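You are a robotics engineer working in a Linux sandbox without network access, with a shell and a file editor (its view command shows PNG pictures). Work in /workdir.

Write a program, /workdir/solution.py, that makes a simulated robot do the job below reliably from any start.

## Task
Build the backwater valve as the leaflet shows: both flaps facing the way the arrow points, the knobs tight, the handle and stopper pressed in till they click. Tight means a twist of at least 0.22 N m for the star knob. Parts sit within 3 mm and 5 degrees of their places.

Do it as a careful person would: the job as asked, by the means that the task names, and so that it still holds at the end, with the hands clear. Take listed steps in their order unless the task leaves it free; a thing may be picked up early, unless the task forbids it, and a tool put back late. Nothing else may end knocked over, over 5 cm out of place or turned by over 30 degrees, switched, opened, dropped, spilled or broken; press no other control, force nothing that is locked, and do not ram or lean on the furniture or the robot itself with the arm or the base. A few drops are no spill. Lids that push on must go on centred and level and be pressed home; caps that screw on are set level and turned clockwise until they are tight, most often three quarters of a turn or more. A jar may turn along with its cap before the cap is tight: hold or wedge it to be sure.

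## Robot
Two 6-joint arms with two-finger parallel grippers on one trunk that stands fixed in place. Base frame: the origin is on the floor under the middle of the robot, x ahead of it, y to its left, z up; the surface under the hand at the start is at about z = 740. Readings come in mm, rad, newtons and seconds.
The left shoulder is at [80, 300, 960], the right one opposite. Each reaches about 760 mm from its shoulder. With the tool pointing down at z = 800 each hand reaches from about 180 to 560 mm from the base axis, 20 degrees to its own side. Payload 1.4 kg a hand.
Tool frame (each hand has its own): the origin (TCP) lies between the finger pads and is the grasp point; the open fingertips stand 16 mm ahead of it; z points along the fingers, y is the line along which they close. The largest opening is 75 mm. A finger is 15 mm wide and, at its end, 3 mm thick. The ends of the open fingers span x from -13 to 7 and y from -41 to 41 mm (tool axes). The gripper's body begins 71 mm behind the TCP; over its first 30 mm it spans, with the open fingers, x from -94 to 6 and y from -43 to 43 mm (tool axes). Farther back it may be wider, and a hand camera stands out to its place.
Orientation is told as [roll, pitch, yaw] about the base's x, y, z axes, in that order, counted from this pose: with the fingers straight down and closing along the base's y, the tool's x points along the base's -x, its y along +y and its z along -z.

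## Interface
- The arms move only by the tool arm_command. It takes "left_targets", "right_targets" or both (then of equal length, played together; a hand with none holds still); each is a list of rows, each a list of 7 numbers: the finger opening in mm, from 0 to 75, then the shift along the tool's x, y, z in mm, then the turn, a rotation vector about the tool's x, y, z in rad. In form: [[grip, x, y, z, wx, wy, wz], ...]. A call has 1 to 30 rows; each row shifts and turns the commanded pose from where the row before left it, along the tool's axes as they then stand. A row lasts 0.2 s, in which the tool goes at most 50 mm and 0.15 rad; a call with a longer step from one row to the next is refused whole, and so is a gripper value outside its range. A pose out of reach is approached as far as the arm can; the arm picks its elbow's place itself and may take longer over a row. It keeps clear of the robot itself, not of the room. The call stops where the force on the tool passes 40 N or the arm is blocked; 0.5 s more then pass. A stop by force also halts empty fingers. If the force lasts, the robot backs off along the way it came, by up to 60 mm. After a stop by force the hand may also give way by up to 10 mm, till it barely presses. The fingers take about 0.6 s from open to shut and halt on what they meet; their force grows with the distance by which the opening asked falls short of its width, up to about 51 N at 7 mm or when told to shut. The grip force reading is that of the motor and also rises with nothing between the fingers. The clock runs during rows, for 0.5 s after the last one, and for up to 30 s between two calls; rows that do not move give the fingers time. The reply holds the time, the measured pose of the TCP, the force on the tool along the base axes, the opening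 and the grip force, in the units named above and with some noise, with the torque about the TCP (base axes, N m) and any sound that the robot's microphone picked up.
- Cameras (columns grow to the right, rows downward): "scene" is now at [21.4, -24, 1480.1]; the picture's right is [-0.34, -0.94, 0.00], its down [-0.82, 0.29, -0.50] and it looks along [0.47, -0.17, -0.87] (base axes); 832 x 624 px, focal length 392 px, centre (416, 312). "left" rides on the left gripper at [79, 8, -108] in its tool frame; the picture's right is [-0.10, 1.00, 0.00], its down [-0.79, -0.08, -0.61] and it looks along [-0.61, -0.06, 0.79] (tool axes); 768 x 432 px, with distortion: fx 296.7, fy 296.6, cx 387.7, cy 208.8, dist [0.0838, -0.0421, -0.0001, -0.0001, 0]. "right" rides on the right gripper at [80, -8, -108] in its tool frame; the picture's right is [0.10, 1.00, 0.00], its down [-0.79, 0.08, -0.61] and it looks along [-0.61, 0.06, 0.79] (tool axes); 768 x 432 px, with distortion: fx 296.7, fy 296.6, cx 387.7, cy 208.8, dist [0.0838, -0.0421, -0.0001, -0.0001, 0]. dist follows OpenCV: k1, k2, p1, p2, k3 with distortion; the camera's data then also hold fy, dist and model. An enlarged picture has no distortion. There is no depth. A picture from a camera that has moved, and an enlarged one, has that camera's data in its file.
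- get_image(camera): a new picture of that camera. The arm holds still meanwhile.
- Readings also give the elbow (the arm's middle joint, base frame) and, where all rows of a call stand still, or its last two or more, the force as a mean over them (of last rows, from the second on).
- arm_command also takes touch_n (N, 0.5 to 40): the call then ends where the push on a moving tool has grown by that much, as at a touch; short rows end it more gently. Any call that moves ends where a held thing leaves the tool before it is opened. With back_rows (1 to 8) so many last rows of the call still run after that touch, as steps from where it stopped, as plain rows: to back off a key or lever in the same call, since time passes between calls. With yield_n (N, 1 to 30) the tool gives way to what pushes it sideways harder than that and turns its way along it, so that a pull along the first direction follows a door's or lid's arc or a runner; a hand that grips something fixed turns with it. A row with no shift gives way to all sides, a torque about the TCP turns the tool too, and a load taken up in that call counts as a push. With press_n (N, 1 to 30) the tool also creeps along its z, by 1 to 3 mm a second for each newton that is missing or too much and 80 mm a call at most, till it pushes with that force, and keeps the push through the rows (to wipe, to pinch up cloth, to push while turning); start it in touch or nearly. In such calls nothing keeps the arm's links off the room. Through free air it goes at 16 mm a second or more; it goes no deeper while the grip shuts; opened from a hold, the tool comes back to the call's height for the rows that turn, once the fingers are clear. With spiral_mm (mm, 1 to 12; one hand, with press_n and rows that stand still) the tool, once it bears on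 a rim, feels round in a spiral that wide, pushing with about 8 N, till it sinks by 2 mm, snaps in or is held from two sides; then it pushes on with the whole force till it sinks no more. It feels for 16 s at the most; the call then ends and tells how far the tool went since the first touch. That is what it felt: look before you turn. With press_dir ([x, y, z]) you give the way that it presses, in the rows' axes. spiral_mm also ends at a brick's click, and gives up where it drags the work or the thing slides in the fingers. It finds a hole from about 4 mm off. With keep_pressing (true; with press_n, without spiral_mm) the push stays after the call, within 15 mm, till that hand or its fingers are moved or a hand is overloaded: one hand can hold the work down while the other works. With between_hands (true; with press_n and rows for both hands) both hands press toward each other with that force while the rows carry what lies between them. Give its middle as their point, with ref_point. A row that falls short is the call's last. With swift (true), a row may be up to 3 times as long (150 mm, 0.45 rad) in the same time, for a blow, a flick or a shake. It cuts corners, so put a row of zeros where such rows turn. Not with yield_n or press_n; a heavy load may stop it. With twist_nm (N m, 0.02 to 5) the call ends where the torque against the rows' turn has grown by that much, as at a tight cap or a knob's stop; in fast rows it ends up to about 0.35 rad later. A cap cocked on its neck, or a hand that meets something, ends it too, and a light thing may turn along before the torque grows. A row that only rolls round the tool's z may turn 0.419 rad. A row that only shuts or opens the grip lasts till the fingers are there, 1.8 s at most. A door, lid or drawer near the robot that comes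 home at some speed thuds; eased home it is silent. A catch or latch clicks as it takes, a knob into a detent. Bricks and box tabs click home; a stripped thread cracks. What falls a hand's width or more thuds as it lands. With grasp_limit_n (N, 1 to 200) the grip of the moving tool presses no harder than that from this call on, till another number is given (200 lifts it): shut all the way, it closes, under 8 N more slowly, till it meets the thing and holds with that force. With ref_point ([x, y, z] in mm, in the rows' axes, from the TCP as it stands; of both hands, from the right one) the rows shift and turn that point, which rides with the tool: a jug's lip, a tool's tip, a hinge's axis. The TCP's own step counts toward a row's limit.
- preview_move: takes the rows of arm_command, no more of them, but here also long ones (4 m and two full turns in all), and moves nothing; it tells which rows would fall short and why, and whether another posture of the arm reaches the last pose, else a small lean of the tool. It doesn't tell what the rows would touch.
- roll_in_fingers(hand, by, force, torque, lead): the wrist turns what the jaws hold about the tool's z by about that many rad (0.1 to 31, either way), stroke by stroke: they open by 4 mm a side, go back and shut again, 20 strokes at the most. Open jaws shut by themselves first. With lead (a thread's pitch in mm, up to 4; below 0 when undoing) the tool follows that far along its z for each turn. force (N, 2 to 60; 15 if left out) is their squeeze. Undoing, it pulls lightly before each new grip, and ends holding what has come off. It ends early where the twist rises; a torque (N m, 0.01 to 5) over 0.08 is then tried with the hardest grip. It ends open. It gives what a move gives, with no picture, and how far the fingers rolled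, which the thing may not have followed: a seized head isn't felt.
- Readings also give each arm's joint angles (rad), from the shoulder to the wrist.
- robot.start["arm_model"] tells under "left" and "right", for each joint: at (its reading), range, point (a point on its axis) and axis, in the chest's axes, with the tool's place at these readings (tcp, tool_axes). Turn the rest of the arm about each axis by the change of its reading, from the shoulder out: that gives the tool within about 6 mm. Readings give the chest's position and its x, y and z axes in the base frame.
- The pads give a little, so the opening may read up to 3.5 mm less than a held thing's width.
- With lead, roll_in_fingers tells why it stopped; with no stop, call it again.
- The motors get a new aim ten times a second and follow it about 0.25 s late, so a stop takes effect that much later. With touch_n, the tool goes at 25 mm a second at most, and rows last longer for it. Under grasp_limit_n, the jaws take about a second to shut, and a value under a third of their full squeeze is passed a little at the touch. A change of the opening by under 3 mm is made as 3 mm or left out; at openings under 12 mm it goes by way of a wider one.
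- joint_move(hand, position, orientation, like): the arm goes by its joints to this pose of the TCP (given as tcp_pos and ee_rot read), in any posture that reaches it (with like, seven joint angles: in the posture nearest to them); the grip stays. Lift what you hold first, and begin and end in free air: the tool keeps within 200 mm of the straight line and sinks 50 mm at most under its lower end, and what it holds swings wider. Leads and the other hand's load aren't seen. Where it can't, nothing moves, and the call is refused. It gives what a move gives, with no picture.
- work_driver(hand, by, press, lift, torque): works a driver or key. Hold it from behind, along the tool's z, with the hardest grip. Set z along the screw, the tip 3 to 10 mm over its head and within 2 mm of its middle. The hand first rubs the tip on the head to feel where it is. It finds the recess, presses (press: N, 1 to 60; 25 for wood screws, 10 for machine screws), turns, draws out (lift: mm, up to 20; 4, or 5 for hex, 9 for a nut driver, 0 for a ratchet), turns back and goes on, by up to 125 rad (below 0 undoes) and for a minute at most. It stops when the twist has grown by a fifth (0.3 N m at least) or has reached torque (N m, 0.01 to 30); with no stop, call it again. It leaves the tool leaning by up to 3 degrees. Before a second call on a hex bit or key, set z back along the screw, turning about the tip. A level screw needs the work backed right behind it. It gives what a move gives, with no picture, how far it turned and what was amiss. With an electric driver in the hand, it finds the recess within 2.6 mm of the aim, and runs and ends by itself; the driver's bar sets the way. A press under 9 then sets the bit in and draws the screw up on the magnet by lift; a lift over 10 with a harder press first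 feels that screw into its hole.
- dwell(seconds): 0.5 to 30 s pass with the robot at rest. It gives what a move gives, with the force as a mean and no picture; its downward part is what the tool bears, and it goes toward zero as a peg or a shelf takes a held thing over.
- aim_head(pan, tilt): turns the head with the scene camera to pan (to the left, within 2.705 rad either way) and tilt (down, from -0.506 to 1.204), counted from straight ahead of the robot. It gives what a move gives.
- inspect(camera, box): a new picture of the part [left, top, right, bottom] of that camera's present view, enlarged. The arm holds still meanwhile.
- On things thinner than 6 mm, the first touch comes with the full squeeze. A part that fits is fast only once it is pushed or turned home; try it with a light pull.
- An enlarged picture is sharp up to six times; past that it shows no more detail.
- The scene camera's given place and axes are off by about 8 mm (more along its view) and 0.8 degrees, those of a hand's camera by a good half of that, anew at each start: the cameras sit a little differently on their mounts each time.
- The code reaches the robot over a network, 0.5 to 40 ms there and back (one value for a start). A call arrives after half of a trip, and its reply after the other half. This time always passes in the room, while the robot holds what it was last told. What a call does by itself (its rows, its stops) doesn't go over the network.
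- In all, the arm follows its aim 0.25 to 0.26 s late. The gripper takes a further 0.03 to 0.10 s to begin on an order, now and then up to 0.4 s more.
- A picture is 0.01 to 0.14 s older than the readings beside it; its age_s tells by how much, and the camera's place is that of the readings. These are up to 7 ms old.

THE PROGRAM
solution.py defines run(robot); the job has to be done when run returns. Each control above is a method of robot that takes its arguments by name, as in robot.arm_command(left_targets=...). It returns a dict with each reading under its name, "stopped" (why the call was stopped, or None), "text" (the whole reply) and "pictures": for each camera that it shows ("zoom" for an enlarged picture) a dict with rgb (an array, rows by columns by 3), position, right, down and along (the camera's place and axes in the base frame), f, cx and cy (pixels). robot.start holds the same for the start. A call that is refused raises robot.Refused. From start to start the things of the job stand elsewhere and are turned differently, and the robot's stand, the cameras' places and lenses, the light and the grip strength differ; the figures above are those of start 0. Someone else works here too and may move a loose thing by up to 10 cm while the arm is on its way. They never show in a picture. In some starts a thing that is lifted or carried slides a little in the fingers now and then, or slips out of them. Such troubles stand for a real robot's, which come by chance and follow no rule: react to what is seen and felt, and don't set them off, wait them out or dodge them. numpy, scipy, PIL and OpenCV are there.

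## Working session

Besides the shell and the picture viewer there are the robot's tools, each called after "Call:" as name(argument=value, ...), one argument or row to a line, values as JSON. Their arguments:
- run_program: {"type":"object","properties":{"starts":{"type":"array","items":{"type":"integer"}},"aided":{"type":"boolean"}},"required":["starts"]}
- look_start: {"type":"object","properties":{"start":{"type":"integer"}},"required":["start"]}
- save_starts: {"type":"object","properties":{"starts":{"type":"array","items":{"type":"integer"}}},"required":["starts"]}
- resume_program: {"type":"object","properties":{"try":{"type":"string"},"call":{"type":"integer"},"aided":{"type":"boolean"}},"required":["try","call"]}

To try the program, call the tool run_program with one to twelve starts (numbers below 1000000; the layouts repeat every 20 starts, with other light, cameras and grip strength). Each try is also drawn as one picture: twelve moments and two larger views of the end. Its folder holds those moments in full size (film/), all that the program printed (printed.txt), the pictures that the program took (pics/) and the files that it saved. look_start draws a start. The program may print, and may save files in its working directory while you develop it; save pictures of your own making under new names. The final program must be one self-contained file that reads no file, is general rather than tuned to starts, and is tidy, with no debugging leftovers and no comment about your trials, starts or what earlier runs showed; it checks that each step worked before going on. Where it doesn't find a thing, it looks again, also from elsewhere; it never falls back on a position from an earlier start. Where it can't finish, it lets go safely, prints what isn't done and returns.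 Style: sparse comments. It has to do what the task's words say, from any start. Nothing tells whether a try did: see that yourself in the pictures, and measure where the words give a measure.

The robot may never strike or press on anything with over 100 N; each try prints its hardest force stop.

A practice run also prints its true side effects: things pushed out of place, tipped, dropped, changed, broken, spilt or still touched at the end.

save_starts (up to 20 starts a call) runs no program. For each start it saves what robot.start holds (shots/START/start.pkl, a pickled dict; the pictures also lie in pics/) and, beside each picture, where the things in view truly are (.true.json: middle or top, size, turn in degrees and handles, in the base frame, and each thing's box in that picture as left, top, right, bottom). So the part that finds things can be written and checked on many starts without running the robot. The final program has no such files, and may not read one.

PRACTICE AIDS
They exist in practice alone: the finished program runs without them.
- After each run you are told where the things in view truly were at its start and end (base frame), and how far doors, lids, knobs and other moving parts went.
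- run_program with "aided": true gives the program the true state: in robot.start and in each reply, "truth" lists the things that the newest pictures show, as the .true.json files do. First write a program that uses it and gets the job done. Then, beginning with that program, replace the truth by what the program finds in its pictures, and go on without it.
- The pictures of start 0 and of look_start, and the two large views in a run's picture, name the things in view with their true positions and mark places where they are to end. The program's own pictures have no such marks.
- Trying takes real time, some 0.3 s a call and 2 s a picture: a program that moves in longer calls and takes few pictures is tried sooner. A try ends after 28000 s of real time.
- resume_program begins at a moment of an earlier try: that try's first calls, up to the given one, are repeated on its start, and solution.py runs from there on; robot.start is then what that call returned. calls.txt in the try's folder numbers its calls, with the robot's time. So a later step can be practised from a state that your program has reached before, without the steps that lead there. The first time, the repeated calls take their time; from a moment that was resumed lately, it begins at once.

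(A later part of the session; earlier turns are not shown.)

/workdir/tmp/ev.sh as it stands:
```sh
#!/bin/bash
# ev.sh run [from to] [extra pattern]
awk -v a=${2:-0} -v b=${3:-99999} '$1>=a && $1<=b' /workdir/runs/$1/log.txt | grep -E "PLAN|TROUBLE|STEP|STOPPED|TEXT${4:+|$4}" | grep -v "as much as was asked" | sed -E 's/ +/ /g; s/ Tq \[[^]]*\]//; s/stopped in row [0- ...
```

Call:
run_program(
  starts=[80,81,82,83,85,86],
)

```text
start 80: the program ran to its end; ended at 1939 s after 1038 calls; force stops 0; side effects: none; picture: runs/039_start80/film.png
truly, at the start (base frame, mm): steel flap gate middle [507.0, 26.0, 815.0], turned 149.0 degrees; black flap gate middle [567.0, -10.0, 815.0], turned 149.0 degrees; lid gasket middle [316.0, -26.0, 757.0], turned -89.0 degrees; backwater valve lid middle [491.0, -680.0, 758.0], turned -89.0 degrees; star knob middle [324.0, -227.0, 753.0], turned 170.0 degrees; star knob middle [346.0, -496.0, 753.0], turned -99.0 degrees; star knob middle [633.0, -273.0, 753.0], turned 78.0 degrees; star knob middle [340.0, -401.0, 753.0], turned -122.0 degrees; locking handle middle [270.0, -476.0, 752.0], turned -80.0 degrees; gasket rest middle [316.0, -26.0, 748.0], turned -89.0 degrees; lever block middle [315.0, -590.0, 757.0], turned -90.0 degrees; gate rack middle [541.0, 6.0, 762.0], turned -31.0 degrees
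truly, at the end (base frame, mm): steel flap gate middle [470.0, -298.0, 823.0], turned -90.0 degrees; black flap gate middle [470.0, -367.0, 823.0], turned -90.0 degrees; lid gasket middle [470.0, -340.0, 891.0], turned -90.0 degrees; backwater valve lid middle [470.0, -340.0, 911.0], turned -90.0 degrees; star knob middle [392.0, -438.0, 914.0], turned -152.0 degrees; star knob middle [547.0, -438.0, 914.0], turned -81.0 degrees; star knob middle [546.0, -243.0, 914.0], turned -178.0 degrees; star knob middle [394.0, -244.0, 914.0], turned -61.0 degrees; locking handle middle [470.0, -398.0, 912.0], turned 89.0 degrees; test stopper middle [470.0, -276.0, 917.0], turned -39.0 degrees; lever block middle [315.0, -590.0, 757.0], turned -90.0 degrees
the knob 4 has not caught the thread; trying again
The valve is built.
calls 1038 pics 193 real 1734 rss 307

start 81: the program ran to its end; ended at 1740 s after 727 calls; force stops 0; side effects: bw lid on the floor; picture: runs/039_start81/film.png
truly, at the start (base frame, mm): steel flap gate middle [682.0, 186.0, 815.0], turned 166.0 degrees; black flap gate middle [749.0, 169.0, 815.0], turned 166.0 degrees; lid gasket middle [492.0, 208.0, 757.0], turned -87.0 degrees; backwater valve lid middle [588.0, -475.0, 758.0], turned -177.0 degrees; star knob middle [379.0, -66.0, 753.0], turned -54.0 degrees; star knob middle [345.0, -141.0, 753.0], turned 150.0 degrees; star knob middle [410.0, -425.0, 753.0], turned -139.0 degrees; star knob middle [440.0, -189.0, 753.0], turned 155.0 degrees; locking handle middle [450.0, -280.0, 769.0], turned -72.0 degrees; test stopper middle [406.0, -558.0, 756.0], turned 105.0 degrees; gasket rest middle [492.0, 208.0, 748.0], turned -87.0 degrees; lever block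 middle [415.0, -340.0, 757.0], turned -90.0 degrees; gate rack middle [720.0, 176.0, 762.0], turned -14.0 degrees
truly, at the end (base frame, mm): steel flap gate middle [570.0, -48.0, 823.0], turned -90.0 degrees; black flap gate middle [570.0, -118.0, 823.0], turned -90.0 degrees; lid gasket middle [569.0, -90.0, 891.0], turned -90.0 degrees; star knob middle [379.0, -66.0, 753.0], turned -54.0 degrees; star knob middle [345.0, -141.0, 753.0], turned 150.0 degrees; star knob middle [383.0, -371.0, 754.0], turned -168.0 degrees; star knob middle [440.0, -189.0, 753.0], turned 155.0 degrees; locking handle middle [450.0, -280.0, 769.0], turned -72.0 degrees; test stopper middle [410.0, -566.0, 756.0], turned 106.0 degrees
the lid does not sit right in the fingers; trying again
the lid is not where it should be; trying again
the lid is not where it should be; trying again
the lid was not found; trying again
the lid was not found; trying again
the lid was not found; trying again
the lid was not found; trying again
the lid was not found; trying again
the lid was not found; trying again
the lid was not found; trying again
the lid was not found; trying again
Stopped: the lid was not found. Not done: lid, knob 1, knob 2, knob 3, knob 4, handle, stopper.
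calls 727 pics 338 real 1594 rss 316

start 82: the program ran to its end; ended at 2020 s after 1087 calls; force stops 0; side effects: none; picture: runs/039_start82/film.png
truly, at the start (base frame, mm): steel flap gate middle [567.0, 204.0, 815.0], turned -178.0 degrees; black flap gate middle [637.0, 206.0, 815.0], turned -178.0 degrees; lid gasket middle [404.0, 229.0, 757.0], turned -90.0 degrees; backwater valve lid middle [600.0, -415.0, 758.0], turned 85.0 degrees; star knob middle [350.0, 65.0, 753.0], turned 76.0 degrees; star knob middle [357.0, -31.0, 753.0], turned 53.0 degrees; star knob middle [398.0, -177.0, 753.0], turned 10.0 degrees; star knob middle [416.0, 48.0, 753.0], turned -129.0 degrees; locking handle middle [481.0, -221.0, 752.0], turned -95.0 degrees; test stopper middle [434.0, -75.0, 756.0], turned -91.0 degrees; lever block middle [415.0, -290.0, 757.0], turned -90.0 degrees; gasket rest middle [404.0, 229.0, 748.0], turned -90.0 degrees; gate rack middle [607.0, 205.0, 762.0], turned 2.0 degrees
truly, at the end (base frame, mm): steel flap gate middle [571.0, 3.0, 823.0], turned -90.0 degrees; backwater valve lid middle [569.0, -40.0, 911.0], turned -90.0 degrees; star knob middle [492.0, -137.0, 914.0], turned 161.0 degrees; star knob middle [494.0, 58.0, 914.0], turned 52.0 degrees; star knob middle [646.0, -136.0, 914.0], turned 137.0 degrees; star knob middle [647.0, 56.0, 914.0], turned -83.0 degrees; locking handle middle [569.0, -98.0, 912.0], turned 89.0 degrees; test stopper middle [569.0, 24.0, 917.0], turned -79.0 degrees
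The valve is built.
calls 1087 pics 207 real 1790 rss 305

start 83: the program ran to its end; ended at 2083 s after 1103 calls; force stops 0; side effects: none; picture: runs/039_start83/film.png
truly, at the start (base frame, mm): steel flap gate middle [721.0, 319.0, 815.0], turned 150.0 degrees; black flap gate middle [782.0, 285.0, 815.0], turned 150.0 degrees; lid gasket middle [436.0, 358.0, 757.0], turned -99.0 degrees; backwater valve lid middle [599.0, -301.0, 758.0], turned -96.0 degrees; star knob middle [411.0, -15.0, 753.0], turned 117.0 degrees; star knob middle [408.0, 188.0, 753.0], turned -29.0 degrees; star knob middle [342.0, -120.0, 753.0], turned -77.0 degrees; star knob middle [374.0, 76.0, 753.0], turned -25.0 degrees; locking handle middle [365.0, -343.0, 752.0], turned 123.0 degrees; test stopper middle [448.0, -371.0, 756.0], turned -13.0 degrees; lever block middle [415.0, -240.0, 757.0], turned -90.0 degrees; gasket rest middle [436.0, 358.0, 748.0], turned -99.0 degrees; gate rack middle [756.0, 300.0, 762.0], turned -30.0 degrees
truly, at the end (base frame, mm): steel flap gate middle [570.0, 53.0, 823.0], turned -90.0 degrees; black flap gate middle [570.0, -17.0, 823.0], turned -90.0 degrees; lid gasket middle [570.0, 9.0, 891.0], turned 90.0 degrees; backwater valve lid middle [571.0, 10.0, 911.0], turned -90.0 degrees; star knob middle [646.0, 107.0, 914.0], turned 178.0 degrees; star knob middle [648.0, -86.0, 914.0], turned 33.0 degrees; star knob middle [494.0, -86.0, 914.0], turned 64.0 degrees; star knob middle [494.0, 108.0, 914.0], turned 54.0 degrees; locking handle middle [571.0, -48.0, 912.0], turned 90.0 degrees; test stopper middle [571.0, 74.0, 917.0], turned 171.0 degrees
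the stopper slipped out of the fingers; trying again
The valve is built.
calls 1103 pics 201 real 1883 rss 379

start 85: the program ran to its end; ended at 1995 s after 1042 calls; force stops 0; side effects: none; picture: runs/039_start85/film.png
truly, at the start (base frame, mm): steel flap gate middle [705.0, 171.0, 815.0], turned 176.0 degrees; black flap gate middle [775.0, 165.0, 815.0], turned 176.0 degrees; lid gasket middle [472.0, 269.0, 757.0], turned -125.0 degrees; backwater valve lid middle [589.0, -345.0, 758.0], turned -85.0 degrees; star knob middle [438.0, 7.0, 753.0], turned 137.0 degrees; star knob middle [363.0, 49.0, 753.0], turned 168.0 degrees; star knob middle [384.0, -67.0, 753.0], turned -121.0 degrees; star knob middle [395.0, -482.0, 753.0], turned 6.0 degrees; locking handle middle [355.0, -208.0, 752.0], turned 153.0 degrees; test stopper middle [446.0, -192.0, 756.0], turned -176.0 degrees; lever block middle [415.0, -290.0, 757.0], turned -90.0 degrees; gasket rest middle [472.0, 269.0, 748.0], turned -125.0 degrees; gate rack middle [745.0, 168.0, 762.0], turned -4.0 degrees
truly, at the end (base frame, mm): steel flap gate middle [570.0, 2.0, 823.0], turned -90.0 degrees; black flap gate middle [569.0, -68.0, 823.0], turned -90.0 degrees; lid gasket middle [570.0, -40.0, 891.0], turned -90.0 degrees; backwater valve lid middle [571.0, -40.0, 911.0], turned -90.0 degrees; star knob middle [646.0, 56.0, 914.0], turned -148.0 degrees; star knob middle [493.0, -138.0, 914.0], turned -92.0 degrees; star knob middle [494.0, 57.0, 914.0], turned -20.0 degrees; star knob middle [646.0, -136.0, 914.0], turned 137.0 degrees; locking handle middle [571.0, -98.0, 912.0], turned -86.0 degrees; test stopper middle [571.0, 24.0, 917.0], turned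 -149.0 degrees
the black gate slipped out of the fingers; trying again
the handle is not where it should be; trying again
the handle slipped out of the fingers; trying again
The valve is built.
calls 1042 pics 196 real 1706 rss 315

start 86: the program ran to its end; ended at 2020 s after 1148 calls; force stops 0; side effects: none; picture: runs/039_start86/film.png
truly, at the start (base frame, mm): steel flap gate middle [625.0, 199.0, 815.0], turned 165.0 degrees; black flap gate middle [693.0, 181.0, 815.0], turned 165.0 degrees; lid gasket middle [433.0, 191.0, 757.0], turned -87.0 degrees; backwater valve lid middle [585.0, -431.0, 758.0], turned 2.0 degrees; star knob middle [396.0, -115.0, 753.0], turned -107.0 degrees; star knob middle [419.0, -208.0, 753.0], turned -44.0 degrees; star knob middle [399.0, -34.0, 753.0], turned -7.0 degrees; star knob middle [332.0, -424.0, 753.0], turned 144.0 degrees; locking handle middle [400.0, -288.0, 752.0], turned 109.0 degrees; test stopper middle [433.0, -516.0, 756.0], turned 75.0 degrees; lever block middle [415.0, -390.0, 757.0], turned -90.0 degrees; gasket rest middle [433.0, 191.0, 748.0], turned -87.0 degrees; gate rack middle [664.0, 188.0, 762.0], turned -15.0 degrees
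truly, at the end (base frame, mm): steel flap gate middle [570.0, -97.0, 823.0], turned -90.0 degrees; black flap gate middle [569.0, -167.0, 823.0], turned -90.0 degrees; lid gasket middle [570.0, -141.0, 891.0], turned -90.0 degrees; backwater valve lid middle [570.0, -141.0, 911.0], turned -90.0 degrees; star knob middle [494.0, -44.0, 914.0], turned -34.0 degrees; star knob middle [648.0, -42.0, 914.0], turned 38.0 degrees; star knob middle [648.0, -237.0, 914.0], turned -20.0 degrees; star knob middle [493.0, -238.0, 914.0], turned -80.0 degrees; locking handle middle [570.0, -199.0, 912.0], turned 89.0 degrees; test stopper middle [570.0, -77.0, 917.0], turned -158.0 degrees; lever block middle [415.0, -390.0, 757.0], turned -90.0 degrees
The valve is built.
calls 1148 pics 180 real 1786 rss 301
```

```bash
cd /workdir && tmp/ev.sh 039_start81 0 480 | tail -40; cat tmp/lg.sh
```

```text
 59 116s === STEP steel gate
 60 116s PLAN steel gate 7.7: (take left w44([-6,0,125] 52)) (pass <-175.9,-94.1,49.0 y141 t71> right w6([0,-41,97] 60)) put <-45.0,0.0,-90.0 y0 t0>
 71 137s PLAN steel gate 7.6: (pass <-175.9,-94.1,49.0 y141 t71> right w6([0,-41,97] 60)) put <-45.0,0.0,-90.0 y0 t0>
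 90 185s PLAN steel gate 1.5: put <-45.0,0.0,-90.0 y0 t0>
 129 253s === STEP black gate
 130 253s PLAN black gate 7.5: (take left w44([-6,0,125] 60)) (pass <-205.2,-126.8,-1.6 y141 t71> right w6([0,-41,97] 60)) put <25.0,0.0,-90.0 y0 t0>
 142 274s PLAN black gate 7.2: (pass <-205.2,-126.8,-1.6 y141 t71> right w6([0,-41,97] 60)) put <25.0,0.0,-90.0 y0 t0>
 159 320s PLAN black gate 1.5: put <25.0,0.0,-90.0 y0 t0>
 189 375s === STEP gasket
 190 375s PLAN gasket 0.1: (take left w28([-96,0,1] 45)) put <-0.0,0.0,9.5 y0 t0>
 202 394s PLAN gasket 0.0: put <-0.0,0.0,9.5 y0 t0>
 237 444s === STEP lid
 238 444s PLAN lid 0.7: (take right w14([-3,11,18] 52)) put <-0.0,0.0,3.0 y0 t0>
 252 463s PLAN lid 0.0: put <-0.0,0.0,3.0 y0 t0>
 257 481s TROUBLE in gauge : the lid does not sit right in the fingers
 257 481s TROUBLE in put : the lid does not sit right in the fingers
 271 518s TEXT heard: thud, thud
 310 631s PLAN lid 5.8: (take right w36([-64,0,12] 0)) (lay <426.3,-3.2,-150.3 y26 t0>) (take right w14([-3,10,18] 45)) put <-0.0,0.0,3.0 y0 t0>
 318 637s TROUBLE in grab : the lid is not where it should be
 318 637s TROUBLE in take : the lid is not where it should be
 318 637s TROUBLE in put : the lid is not where it should be
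 365 772s PLAN lid 0.0: (take right w14([-3,10,18] 45)) put <-0.0,0.0,3.0 y0 t0>
 369 778s TROUBLE in grab : the lid is not where it should be
 369 778s TROUBLE in take : the lid is not where it should be
 369 778s TROUBLE in put : the lid is not where it should be
 408 883s TROUBLE in locate : the lid was not found
 447 989s TROUBLE in locate : the lid was not found
#!/bin/bash
# lg.sh run from to [width]
awk -v a=$2 -v b=$3 '$1>=a && $1<=b' /workdir/runs/$1/log.txt | sed -E 's/ +/ /g; s/ Tq \[[^]]*\]//; s/stopped in row [0-9]+ \([a-z]+ hand\): //; s/; the commanded pose.*//; s/ -> None//' | cut -c1-${4:-170}
```

View /workdir/runs/039_start81/film.png

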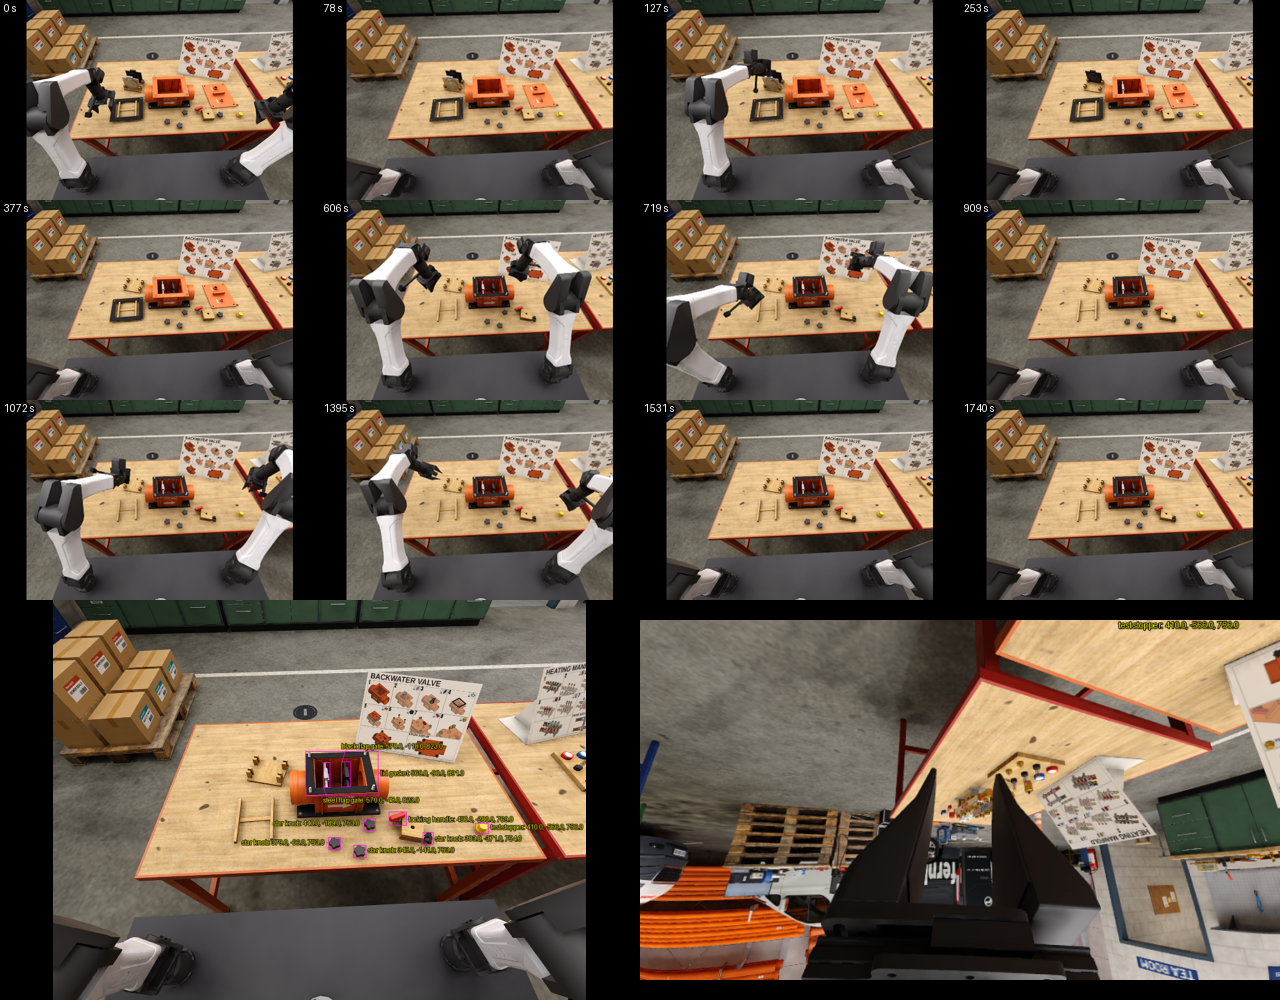

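```bash
cd /workdir && tmp/lg.sh 039_start81 237 275 200; ls runs/039_start81 | grep -E "^o02[3-7]"; ls runs/039_start81/pics | sed -n 1,400p | grep png | tr '\n' ' ' | cut -c1-1800
```

```text
 237 444s === STEP lid
 237 444s locate lid <-0.0,0.0,3.0 y0 t0> [1.5 1.5 6. 0.02 0.02 0.01]
 237 444s scan scene (leaflet lid knob 1 knob 2 knob 3 knob 4 handle stopper)
 238 444s review . (leaflet lid knob 1 knob 2 knob 3 knob 4 handle stopper)
 238 444s ~ review LEAFLET sup 0.75 n 161 moved [-8.8 2.5 0.2 -0.3 0.2 0.9]
 238 444s ~ review LID sup 0.80 n 229 moved [ 0.2 0.1 0. -0. 0. -0. ]
 238 444s ~ review KNOB sup 0.93 n 26 moved [-0.1 -0.2 -0. -0. 0. 0. ]
 238 444s ~ review KNOB sup 0.91 n 27 moved [-0. 0.2 -0. -0. 0. -0.1]
 238 444s ~ review KNOB sup 0.93 n 28 moved [-0.2 -0.3 -0. 0. 0. -0. ]
 238 444s ~ review KNOB sup 0.91 n 31 moved [-0. -0.4 -0. 0. 0. 0.1]
 238 444s ~ review HANDLE sup 0.81 n 35 moved [1.3 0.2 0. 0. 0. 0. ]
 238 444s ~ review STOPPER sup 0.76 n 41 moved [-0.4 1.3 -0.1 -0. -0. 0. ]
 238 444s ~ review BLOCK sup 0.87 n 69 moved [ 0.1 0.1 -0. -0. -0. 0.2]
 238 444s search (lid gasket steel gate black gate knob 1 knob 2 knob 3 knob 4)
 238 444s `locate -> lid 
 238 444s put lid ((0 (<-0.0,0.0,42.0 y0 t0> <-0.0,0.0,25.0 y0 t0> <-0.0,0.0,3.0 y0 t0>))) [..] 4
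 238 444s PLAN lid 0.7 cpu 0.1: (take right w14([-3,11,18] 52)) put <-0.0,0.0,3.0 y0 t0>
 238 444s take lid right w14([-3,11,18] 52)
 238 444s grab lid right w14([-3,11,18] 52)
 239 447s R fingers 34 | at [ 463.5 -420.5 200.8] lag [ 0.6 0.1 -1.7] open 33.5 F [0. 0. 0.] 
 240 452s R travel <399.1,3.3,-67.6 y-177 t127> | at [400.9 3.3 -67.2] lag [-0.1 -1.8 0.4] open 33.5 F [-2. 0. 0.] 
 241 452s ~ spot LID sup 0.70 n 316 moved [ 1.9 -1.9 2.8 -0.7 0.2 -0.3]
 241 452s spot right lid (8 8 2.50 0.01 0.01 0.10) -> <388.0,20.0,-147.4 y-87 t1> 
 242 454s R glide <393.1,15.7,-97.3 y-177 t127> 60 touch_n=14 | at [394.8 14.9 -96.4] lag [-0.8 -1.7 1. ] open 33.5 F [-2. -0. 0.] 
 244 456s R settle <393.1,15.7,-97.3 y-177 t127> 1.20 -> 1.01 | at [393.7 16.4 -97.2] lag [ 0.4 -0.3 0. ] open 33.5 F [-0. 0. 0.] 
 245 456s ~ spot LID sup 0.68 n 336 moved [ 1.1 0.6 0.3 0. -0. -0.4]
 245 456s spot right lid (8 8 2.50 0.01 0.01 0.10) -> <387.4,21.1,-147.0 y-88 t1> 
 246 458s R glide <386.9,24.2,-120.2 y-177 t127> 25 touch_n=14 | at [ 386.2 21.5 -121.1] lag [-2.7 0.7 -0.8] open 33.5 F [1. 1. 0.] 
 248 459s R settle <386.9,24.2,-120.2 y-177 t127> 1.20 -> 1.00 | at [ 386.9 25.2 -120.6] lag [ 0.5 0. -0.2] open 33.5 F [1. 0. 0.] 
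 249 461s R fingers 0 | at [ 386.5 26.8 -119.8] lag [2.1 0.4 0.5] open 15.9 F [4. 0. 2.] 
 249 461s clasp right lid w14([-3,11,18] 52) | at [ 386.5 26.8 -119.8] lag [2.1 0.4 0.5] open 15.9 F [4. 0. 2.] 
 249 461s `grab -> True 
 250 462s R glide <386.5,26.8,-94.8 y-178 t127> 50 | at [ 383.2 25.4 -100.2] lag [-1.5 3.3 -5.3] open 15.9 F [ 2. -0. -4.] 
 251 463s R settle <386.5,26.8,-94.8 y-178 t127> 4 tries=2 -> 3.29 | at [386.1 30. -94. ] lag [1.6 0.2 0.3] open 15.9 F [-4. 0. -3.] 
 252 463s ~ regard LID sup 0.74 n 464 moved [ 0.1 -2.4 0.9 -0.6 0.5 0. ]
 252 463s ~ regard LID sup 0.74 n 467 moved [ 0.1 -2.4 1. -0.7 0.5 0. ]
 252 463s PLAN lid 0.0 cpu 0.0: put <-0.0,0.0,3.0 y0 t0>
 252 463s route top 941 ends 773 936 hazard 1.4 max 4.9
 254 472s R travel <-2.9,-2.6,68.5 y-91 t128> | at [ 1.7 8.6 71.9] lag [11.3 -4.4 3.6] open 15.7 F [ 4. -2. -2.] 
 254 472s post_watcher right (<-0.0,0.0,42.0 y0 t0> <-0.0,0.0,25.0 y0 t0> <-0.0,0.0,3.0 y0 t0>) [..]
 255 481s L travel [-0.34 0.44 1.25 0.74 0.52 0.73] 40 | at [-164.9 -51.8 142.6] lag [-1.8 -0.3 2.9] open 38.0 F [-2. 0. -1.] 
 255 481s `post_watcher -> left cpu 2.9
 255 481s gauge right [..] left
 256 481s ~ regard LID sup 0.26 n 313 moved [-4.4 -1.5 -7.4 -0. 1.2 1. ]
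 256 481s ~ regard LID sup 0.26 n 315 moved [ 3.1 -2. -13.4 -0.1 -2.4 0.9]
 256 481s check_swing right right
 257 481s ~ check_swing LID sup 0.29 n 413 moved [18.1 -2.1 10.2 -0.1 -7.1 -0.3]
 257 481s ~ check_swing LID sup 0.32 n 416 moved [ 8. -2.1 4.8 -0.2 -8.4 0.6]
 257 481s ~ check_swing LID sup 0.25 n 445 moved [ 1.3 -1.7 6.3 -0.2 -3.2 0.8]
 257 481s ~ check_swing LID sup 0.23 n 429 moved [ 8.3 -2.3 7.3 0.3 8.3 -0.3]
 257 481s ~ check_swing LID sup 0.24 n 445 moved [ 9.3 -1.9 8.7 0.1 -6.9 0.7]
 257 481s ~ check_swing LID sup 0.29 n 391 moved [ 1.9 -2.6 -14.8 0.3 -1.9 0.3]
 257 481s ~ check_swing LID sup 0.29 n 406 moved [-0.7 0.6 -6.8 -0.3 22.3 -0.7]
 257 481s ~ check_swing LID sup 0.37 n 237 moved [-2.7 -2. -2. 1. 6.5 -0.6]
 257 481s ~ check_swing LID sup 0.34 n 183 moved [ -1.6 1.6 6.2 0.1 -11.8 1. ]
 257 481s ~ check_swing LID sup 0.24 n 97 moved [ 1. 0. 2. -0.3 -15.3 0.8]
 257 481s ~ check_swing LID sup 0.24 n 137 moved [-1.1 1.6 -2.7 0.2 6.2 0. ]
 257 481s TROUBLE in gauge : the lid does not sit right in the fingers
 257 481s TROUBLE in put : the lid does not sit right in the fingers
 257 481s recover
 257 481s clear_off left
 258 489s L travel [ 1.2 -0.3 1.7 1.2 0. 0. ] | at [-630.8 -418. 192.6] lag [ 2.4 1.3 -2.8] open 38.0 F [1. 0. 1.] 
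 258 489s clear_off right
 259 489s ~ regard LID sup 0.24 n 311 moved [ 0.1 -2. -7.1 -0.4 -2.4 0.6]
 259 489s ~ regard LID sup 0.21 n 357 moved [12.5 -1.8 -5. 0.2 -6.4 0.9]
 259 489s check_swing right right
 260 489s ~ check_swing LID sup 0.33 n 405 moved [11.5 -2.4 5.8 0.1 6.5 -0.4]
 260 489s ~ check_swing LID sup 0.32 n 418 moved [ 7.6 -2. 5. -0.5 -8.5 0.6]
 260 489s ~ check_swing LID sup 0.26 n 434 moved [ 5.8 -1.5 6.5 -0.5 -6.5 1. ]
 260 489s ~ check_swing LID sup 0.26 n 424 moved [ 6.3 -2.5 -3. 1.5 5.5 0.2]
 260 489s ~ check_swing LID sup 0.27 n 417 moved [ 9. -2.2 -3.2 0.4 -6.8 0.8]
 260 489s ~ check_swing LID sup 0.24 n 449 moved [ 9.8 -2.5 -3.4 -0.5 -7.7 0.3]
 260 489s ~ check_swing LID sup 0.24 n 392 moved [ -0.1 -2.4 -7.8 -1.1 -17.6 0.9]
 260 489s ~ check_swing LID sup 0.34 n 194 moved [ 0.9 -0.6 5.3 -0.7 3.4 -0.5]
 260 489s ~ check_swing LID sup 0.38 n 225 moved [ -0.6 1.3 5.8 0.2 -11.7 1.2]
 260 489s ~ check_swing LID sup 0.26 n 95 moved [ 0.8 -0.4 1.6 -0.3 -15. 0.5]
 260 489s ~ check_swing LID sup 0.25 n 137 moved [-0.7 1. -4.3 -0.1 5.9 0.1]
 261 492s R glide <0.1,8.7,96.7 y-89 t125> 40 | at [-1.6 4.8 88.6] lag [-4.1 1.6 -7.9] open 15.7 F [ 3. 0. -4.] 
 262 493s R glide <-1.6,4.8,113.6 y-90 t127> 40 | at [ -3.8 -0.7 105.2] lag [-5.6 2. -8.2] open 15.7 F [ 2. -1. -3.] 
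 263 495s R glide <-3.8,-0.7,130.2 y-90 t129> 40 | at [ -3.9 -16.8 113.1] lag [-16.4 -0.2 -16.4] open 15.7 F [-2. -1. -4.] 
 264 496s R glide <-3.9,-16.8,138.1 y-89 t135> 40 | at [ -3.8 -32.5 123.2] lag [-16. -0.4 -14.2] open 15.7 F [-2. -1. -4.] 
 265 497s R glide <-3.8,-32.5,148.2 y-88 t140> 40 | at [ -3.5 -47. 135.5] lag [-14.6 -0.5 -12. ] open 15.7 F [-0. 0. -4.] 
 265 497s set_down right
 265 497s route top 1037 ends 1013 896 hazard 2.9 max 8.1
 267 508s R travel <371.9,-147.9,17.4 y-149 t135> | at [ 361.8 -145.1 10.3] lag [ 2.5 10. -7. ] open 15.7 F [ 0. 0. -2.] 
 268 511s STOPPED the force on the tool changed by as much as was asked
 268 511s R glide <371.9,-147.9,-130.0 y-149 t135> 15 touch_n=6 -> the force on the tool changed by as much as was asked; the | at [ 361.3 -147.7 -22.5] lag [-0.1 10.4 0.1] open 15.7 F [ 1. -0. -3.] 
 269 512s R fingers 41.40 | at [ 361.9 -144.8 -20. ] lag [2.9 9.8 2.3] open 41.7 F [0. 0. 0.] 
 270 514s R glide <346.4,-154.7,26.5 y-149 t137> | at [ 346.4 -154.3 26.8] lag [ 0.3 -0.1 0.4] open 41.7 F [-1. 1. -0.] 
 271 518s TEXT heard: thud, thud
 271 518s R travel [-1.2 -0.3 1.7 1.2 0. 0. ] | at [ 463.7 -421.5 202.1] lag [-0.4 -0.1 -0.5] open 41.7 F [ 1. -0. -1.] 
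 271 518s clear_off left
 271 518s clear_off right
 271 518s locate lid <-0.0,0.0,3.0 y0 t0> [1.5 1.5 6. 0.02 0.02 0.01]
 271 518s examine lid <-0.0,0.0,3.0 y0 t0> [1.5 1.5 6. 0.02 0.02 0.01]
 272 518s ~ examine LID sup 0.38 n 876 moved [ 0.4 0.3 -11.5 0.1 1.1 0.1]
 274 526s L travel [-0.75 0.36 1.37 0.43 -0.01 1.42] 50 | at [-42.9 -71.2 199.7] lag [-0. 0.1 0.4] open 38.0 F [ 1. -0. 0.] 
 275 526s ~ set_by_valve shape sup 0.68 n 796 moved [-0.4 -0.1 -0.2 -0.2 -0. 0.2]
o0230_regard_GASKET.jpg
o0230_set_by_valve_BODY.jpg
o0231_gauge_GASKET.jpg
o0231_set_by_valve_BODY.jpg
o0236_examine_GASKET.jpg
o0238_review_BLOCK.jpg
o0238_review_HANDLE.jpg
o0238_review_KNOB.jpg
o0238_review_LEAFLET.jpg
o0238_review_LID.jpg
o0238_review_STOPPER.jpg
o0241_spot_LID.jpg
o0245_spot_LID.jpg
o0252_regard_LID.jpg
o0256_regard_LID.jpg
o0257_check_swing_LID.jpg
o0259_regard_LID.jpg
o0260_check_swing_LID.jpg
o0272_examine_LID.jpg
o0275_set_by_valve_shape.jpg
o0277_examine_LID.jpg
o0279_set_by_valve_shape.jpg
000_left.png 000_right.png 000_scene.png 009_scene.png 010_zoom.png 011_scene.png 012_zoom.png 013_zoom.png 014_zoom.png 015_zoom.png 016_zoom.png 018_zoom.png 019_zoom.png 020_zoom.png 021_zoom.png 023_zoom.png 024_zoom.png 025_zoom.png 028_zoom.png 029_zoom.png 031_zoom.png 034_zoom.png 036_zoom.png 040_zoom.png 043_zoom.png 045_zoom.png 048_zoom.png 053_zoom.png 054_zoom.png 056_zoom.png 059_zoom.png 061_zoom.png 064_zoom.png 066_zoom.png 069_zoom.png 071_zoom.png 074_scene.png 075_scene.png 079_zoom.png 082_zoom.png 088_zoom.png 092_zoom.png 097_zoom.png 101_zoom.png 117_zoom.png 118_zoom.png 123_zoom.png 124_zoom.png 126_zoom.png 127_zoom.png 146_zoom.png 147_zoom.png 154_zoom.png 155_scene.png 156_scene.png 159_zoom.png 164_zoom.png 169_zoom.png 173_zoom.png 178_zoom.png 181_zoom.png 194_zoom.png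 195_zoom.png 198_zoom.png 199_zoom.png 213_zoom.png 214_zoom.png 220_zoom.png 221_scene.png 222_scene.png 225_zoom.png 229_zoom.png 234_zoom.png 239_left.png 240_zoom.png 244_left.png 245_zoom.png 250_left.png 251_zoom.png 257_left.png 258_zoom.png 264_left.png 265_zoom.png 270_zoom.png 271_scene.png 272_scene.png 275_right.png 279_right.png 286_right.png 291_right.png 292_right.png 294_right.png 295_right.png 308_zoom.png 312_zoom.png 316_zoom.png 318_scene.png 319_zoom.png 320_zoom.png 323_right.png 324_zoom.png 325_zoom.png 328_left.png 331_left.png 334_left.png 337_left.png 339_right.png 342_left.png 343_zoom.png 344_zoom.png 345_zoom.png 347_left.png 352_zoom.png 353_right.png 354_zoom.png 355_zoom.png 357_zoom.png 358_zoom.png 360_zoom.png 362_zoom.png 366_zoom.png 370_scene.png 371_zoom.png 372_zoom.png 374_right.png 375_zoom.png 376_zoom.png 377_zoom.png 378_zoom.png 379_zoom.png 380_zoom.png 383_left.png 386_left.png 387_zoom.png 388_zoom.png 390_left.png 392_lef
```

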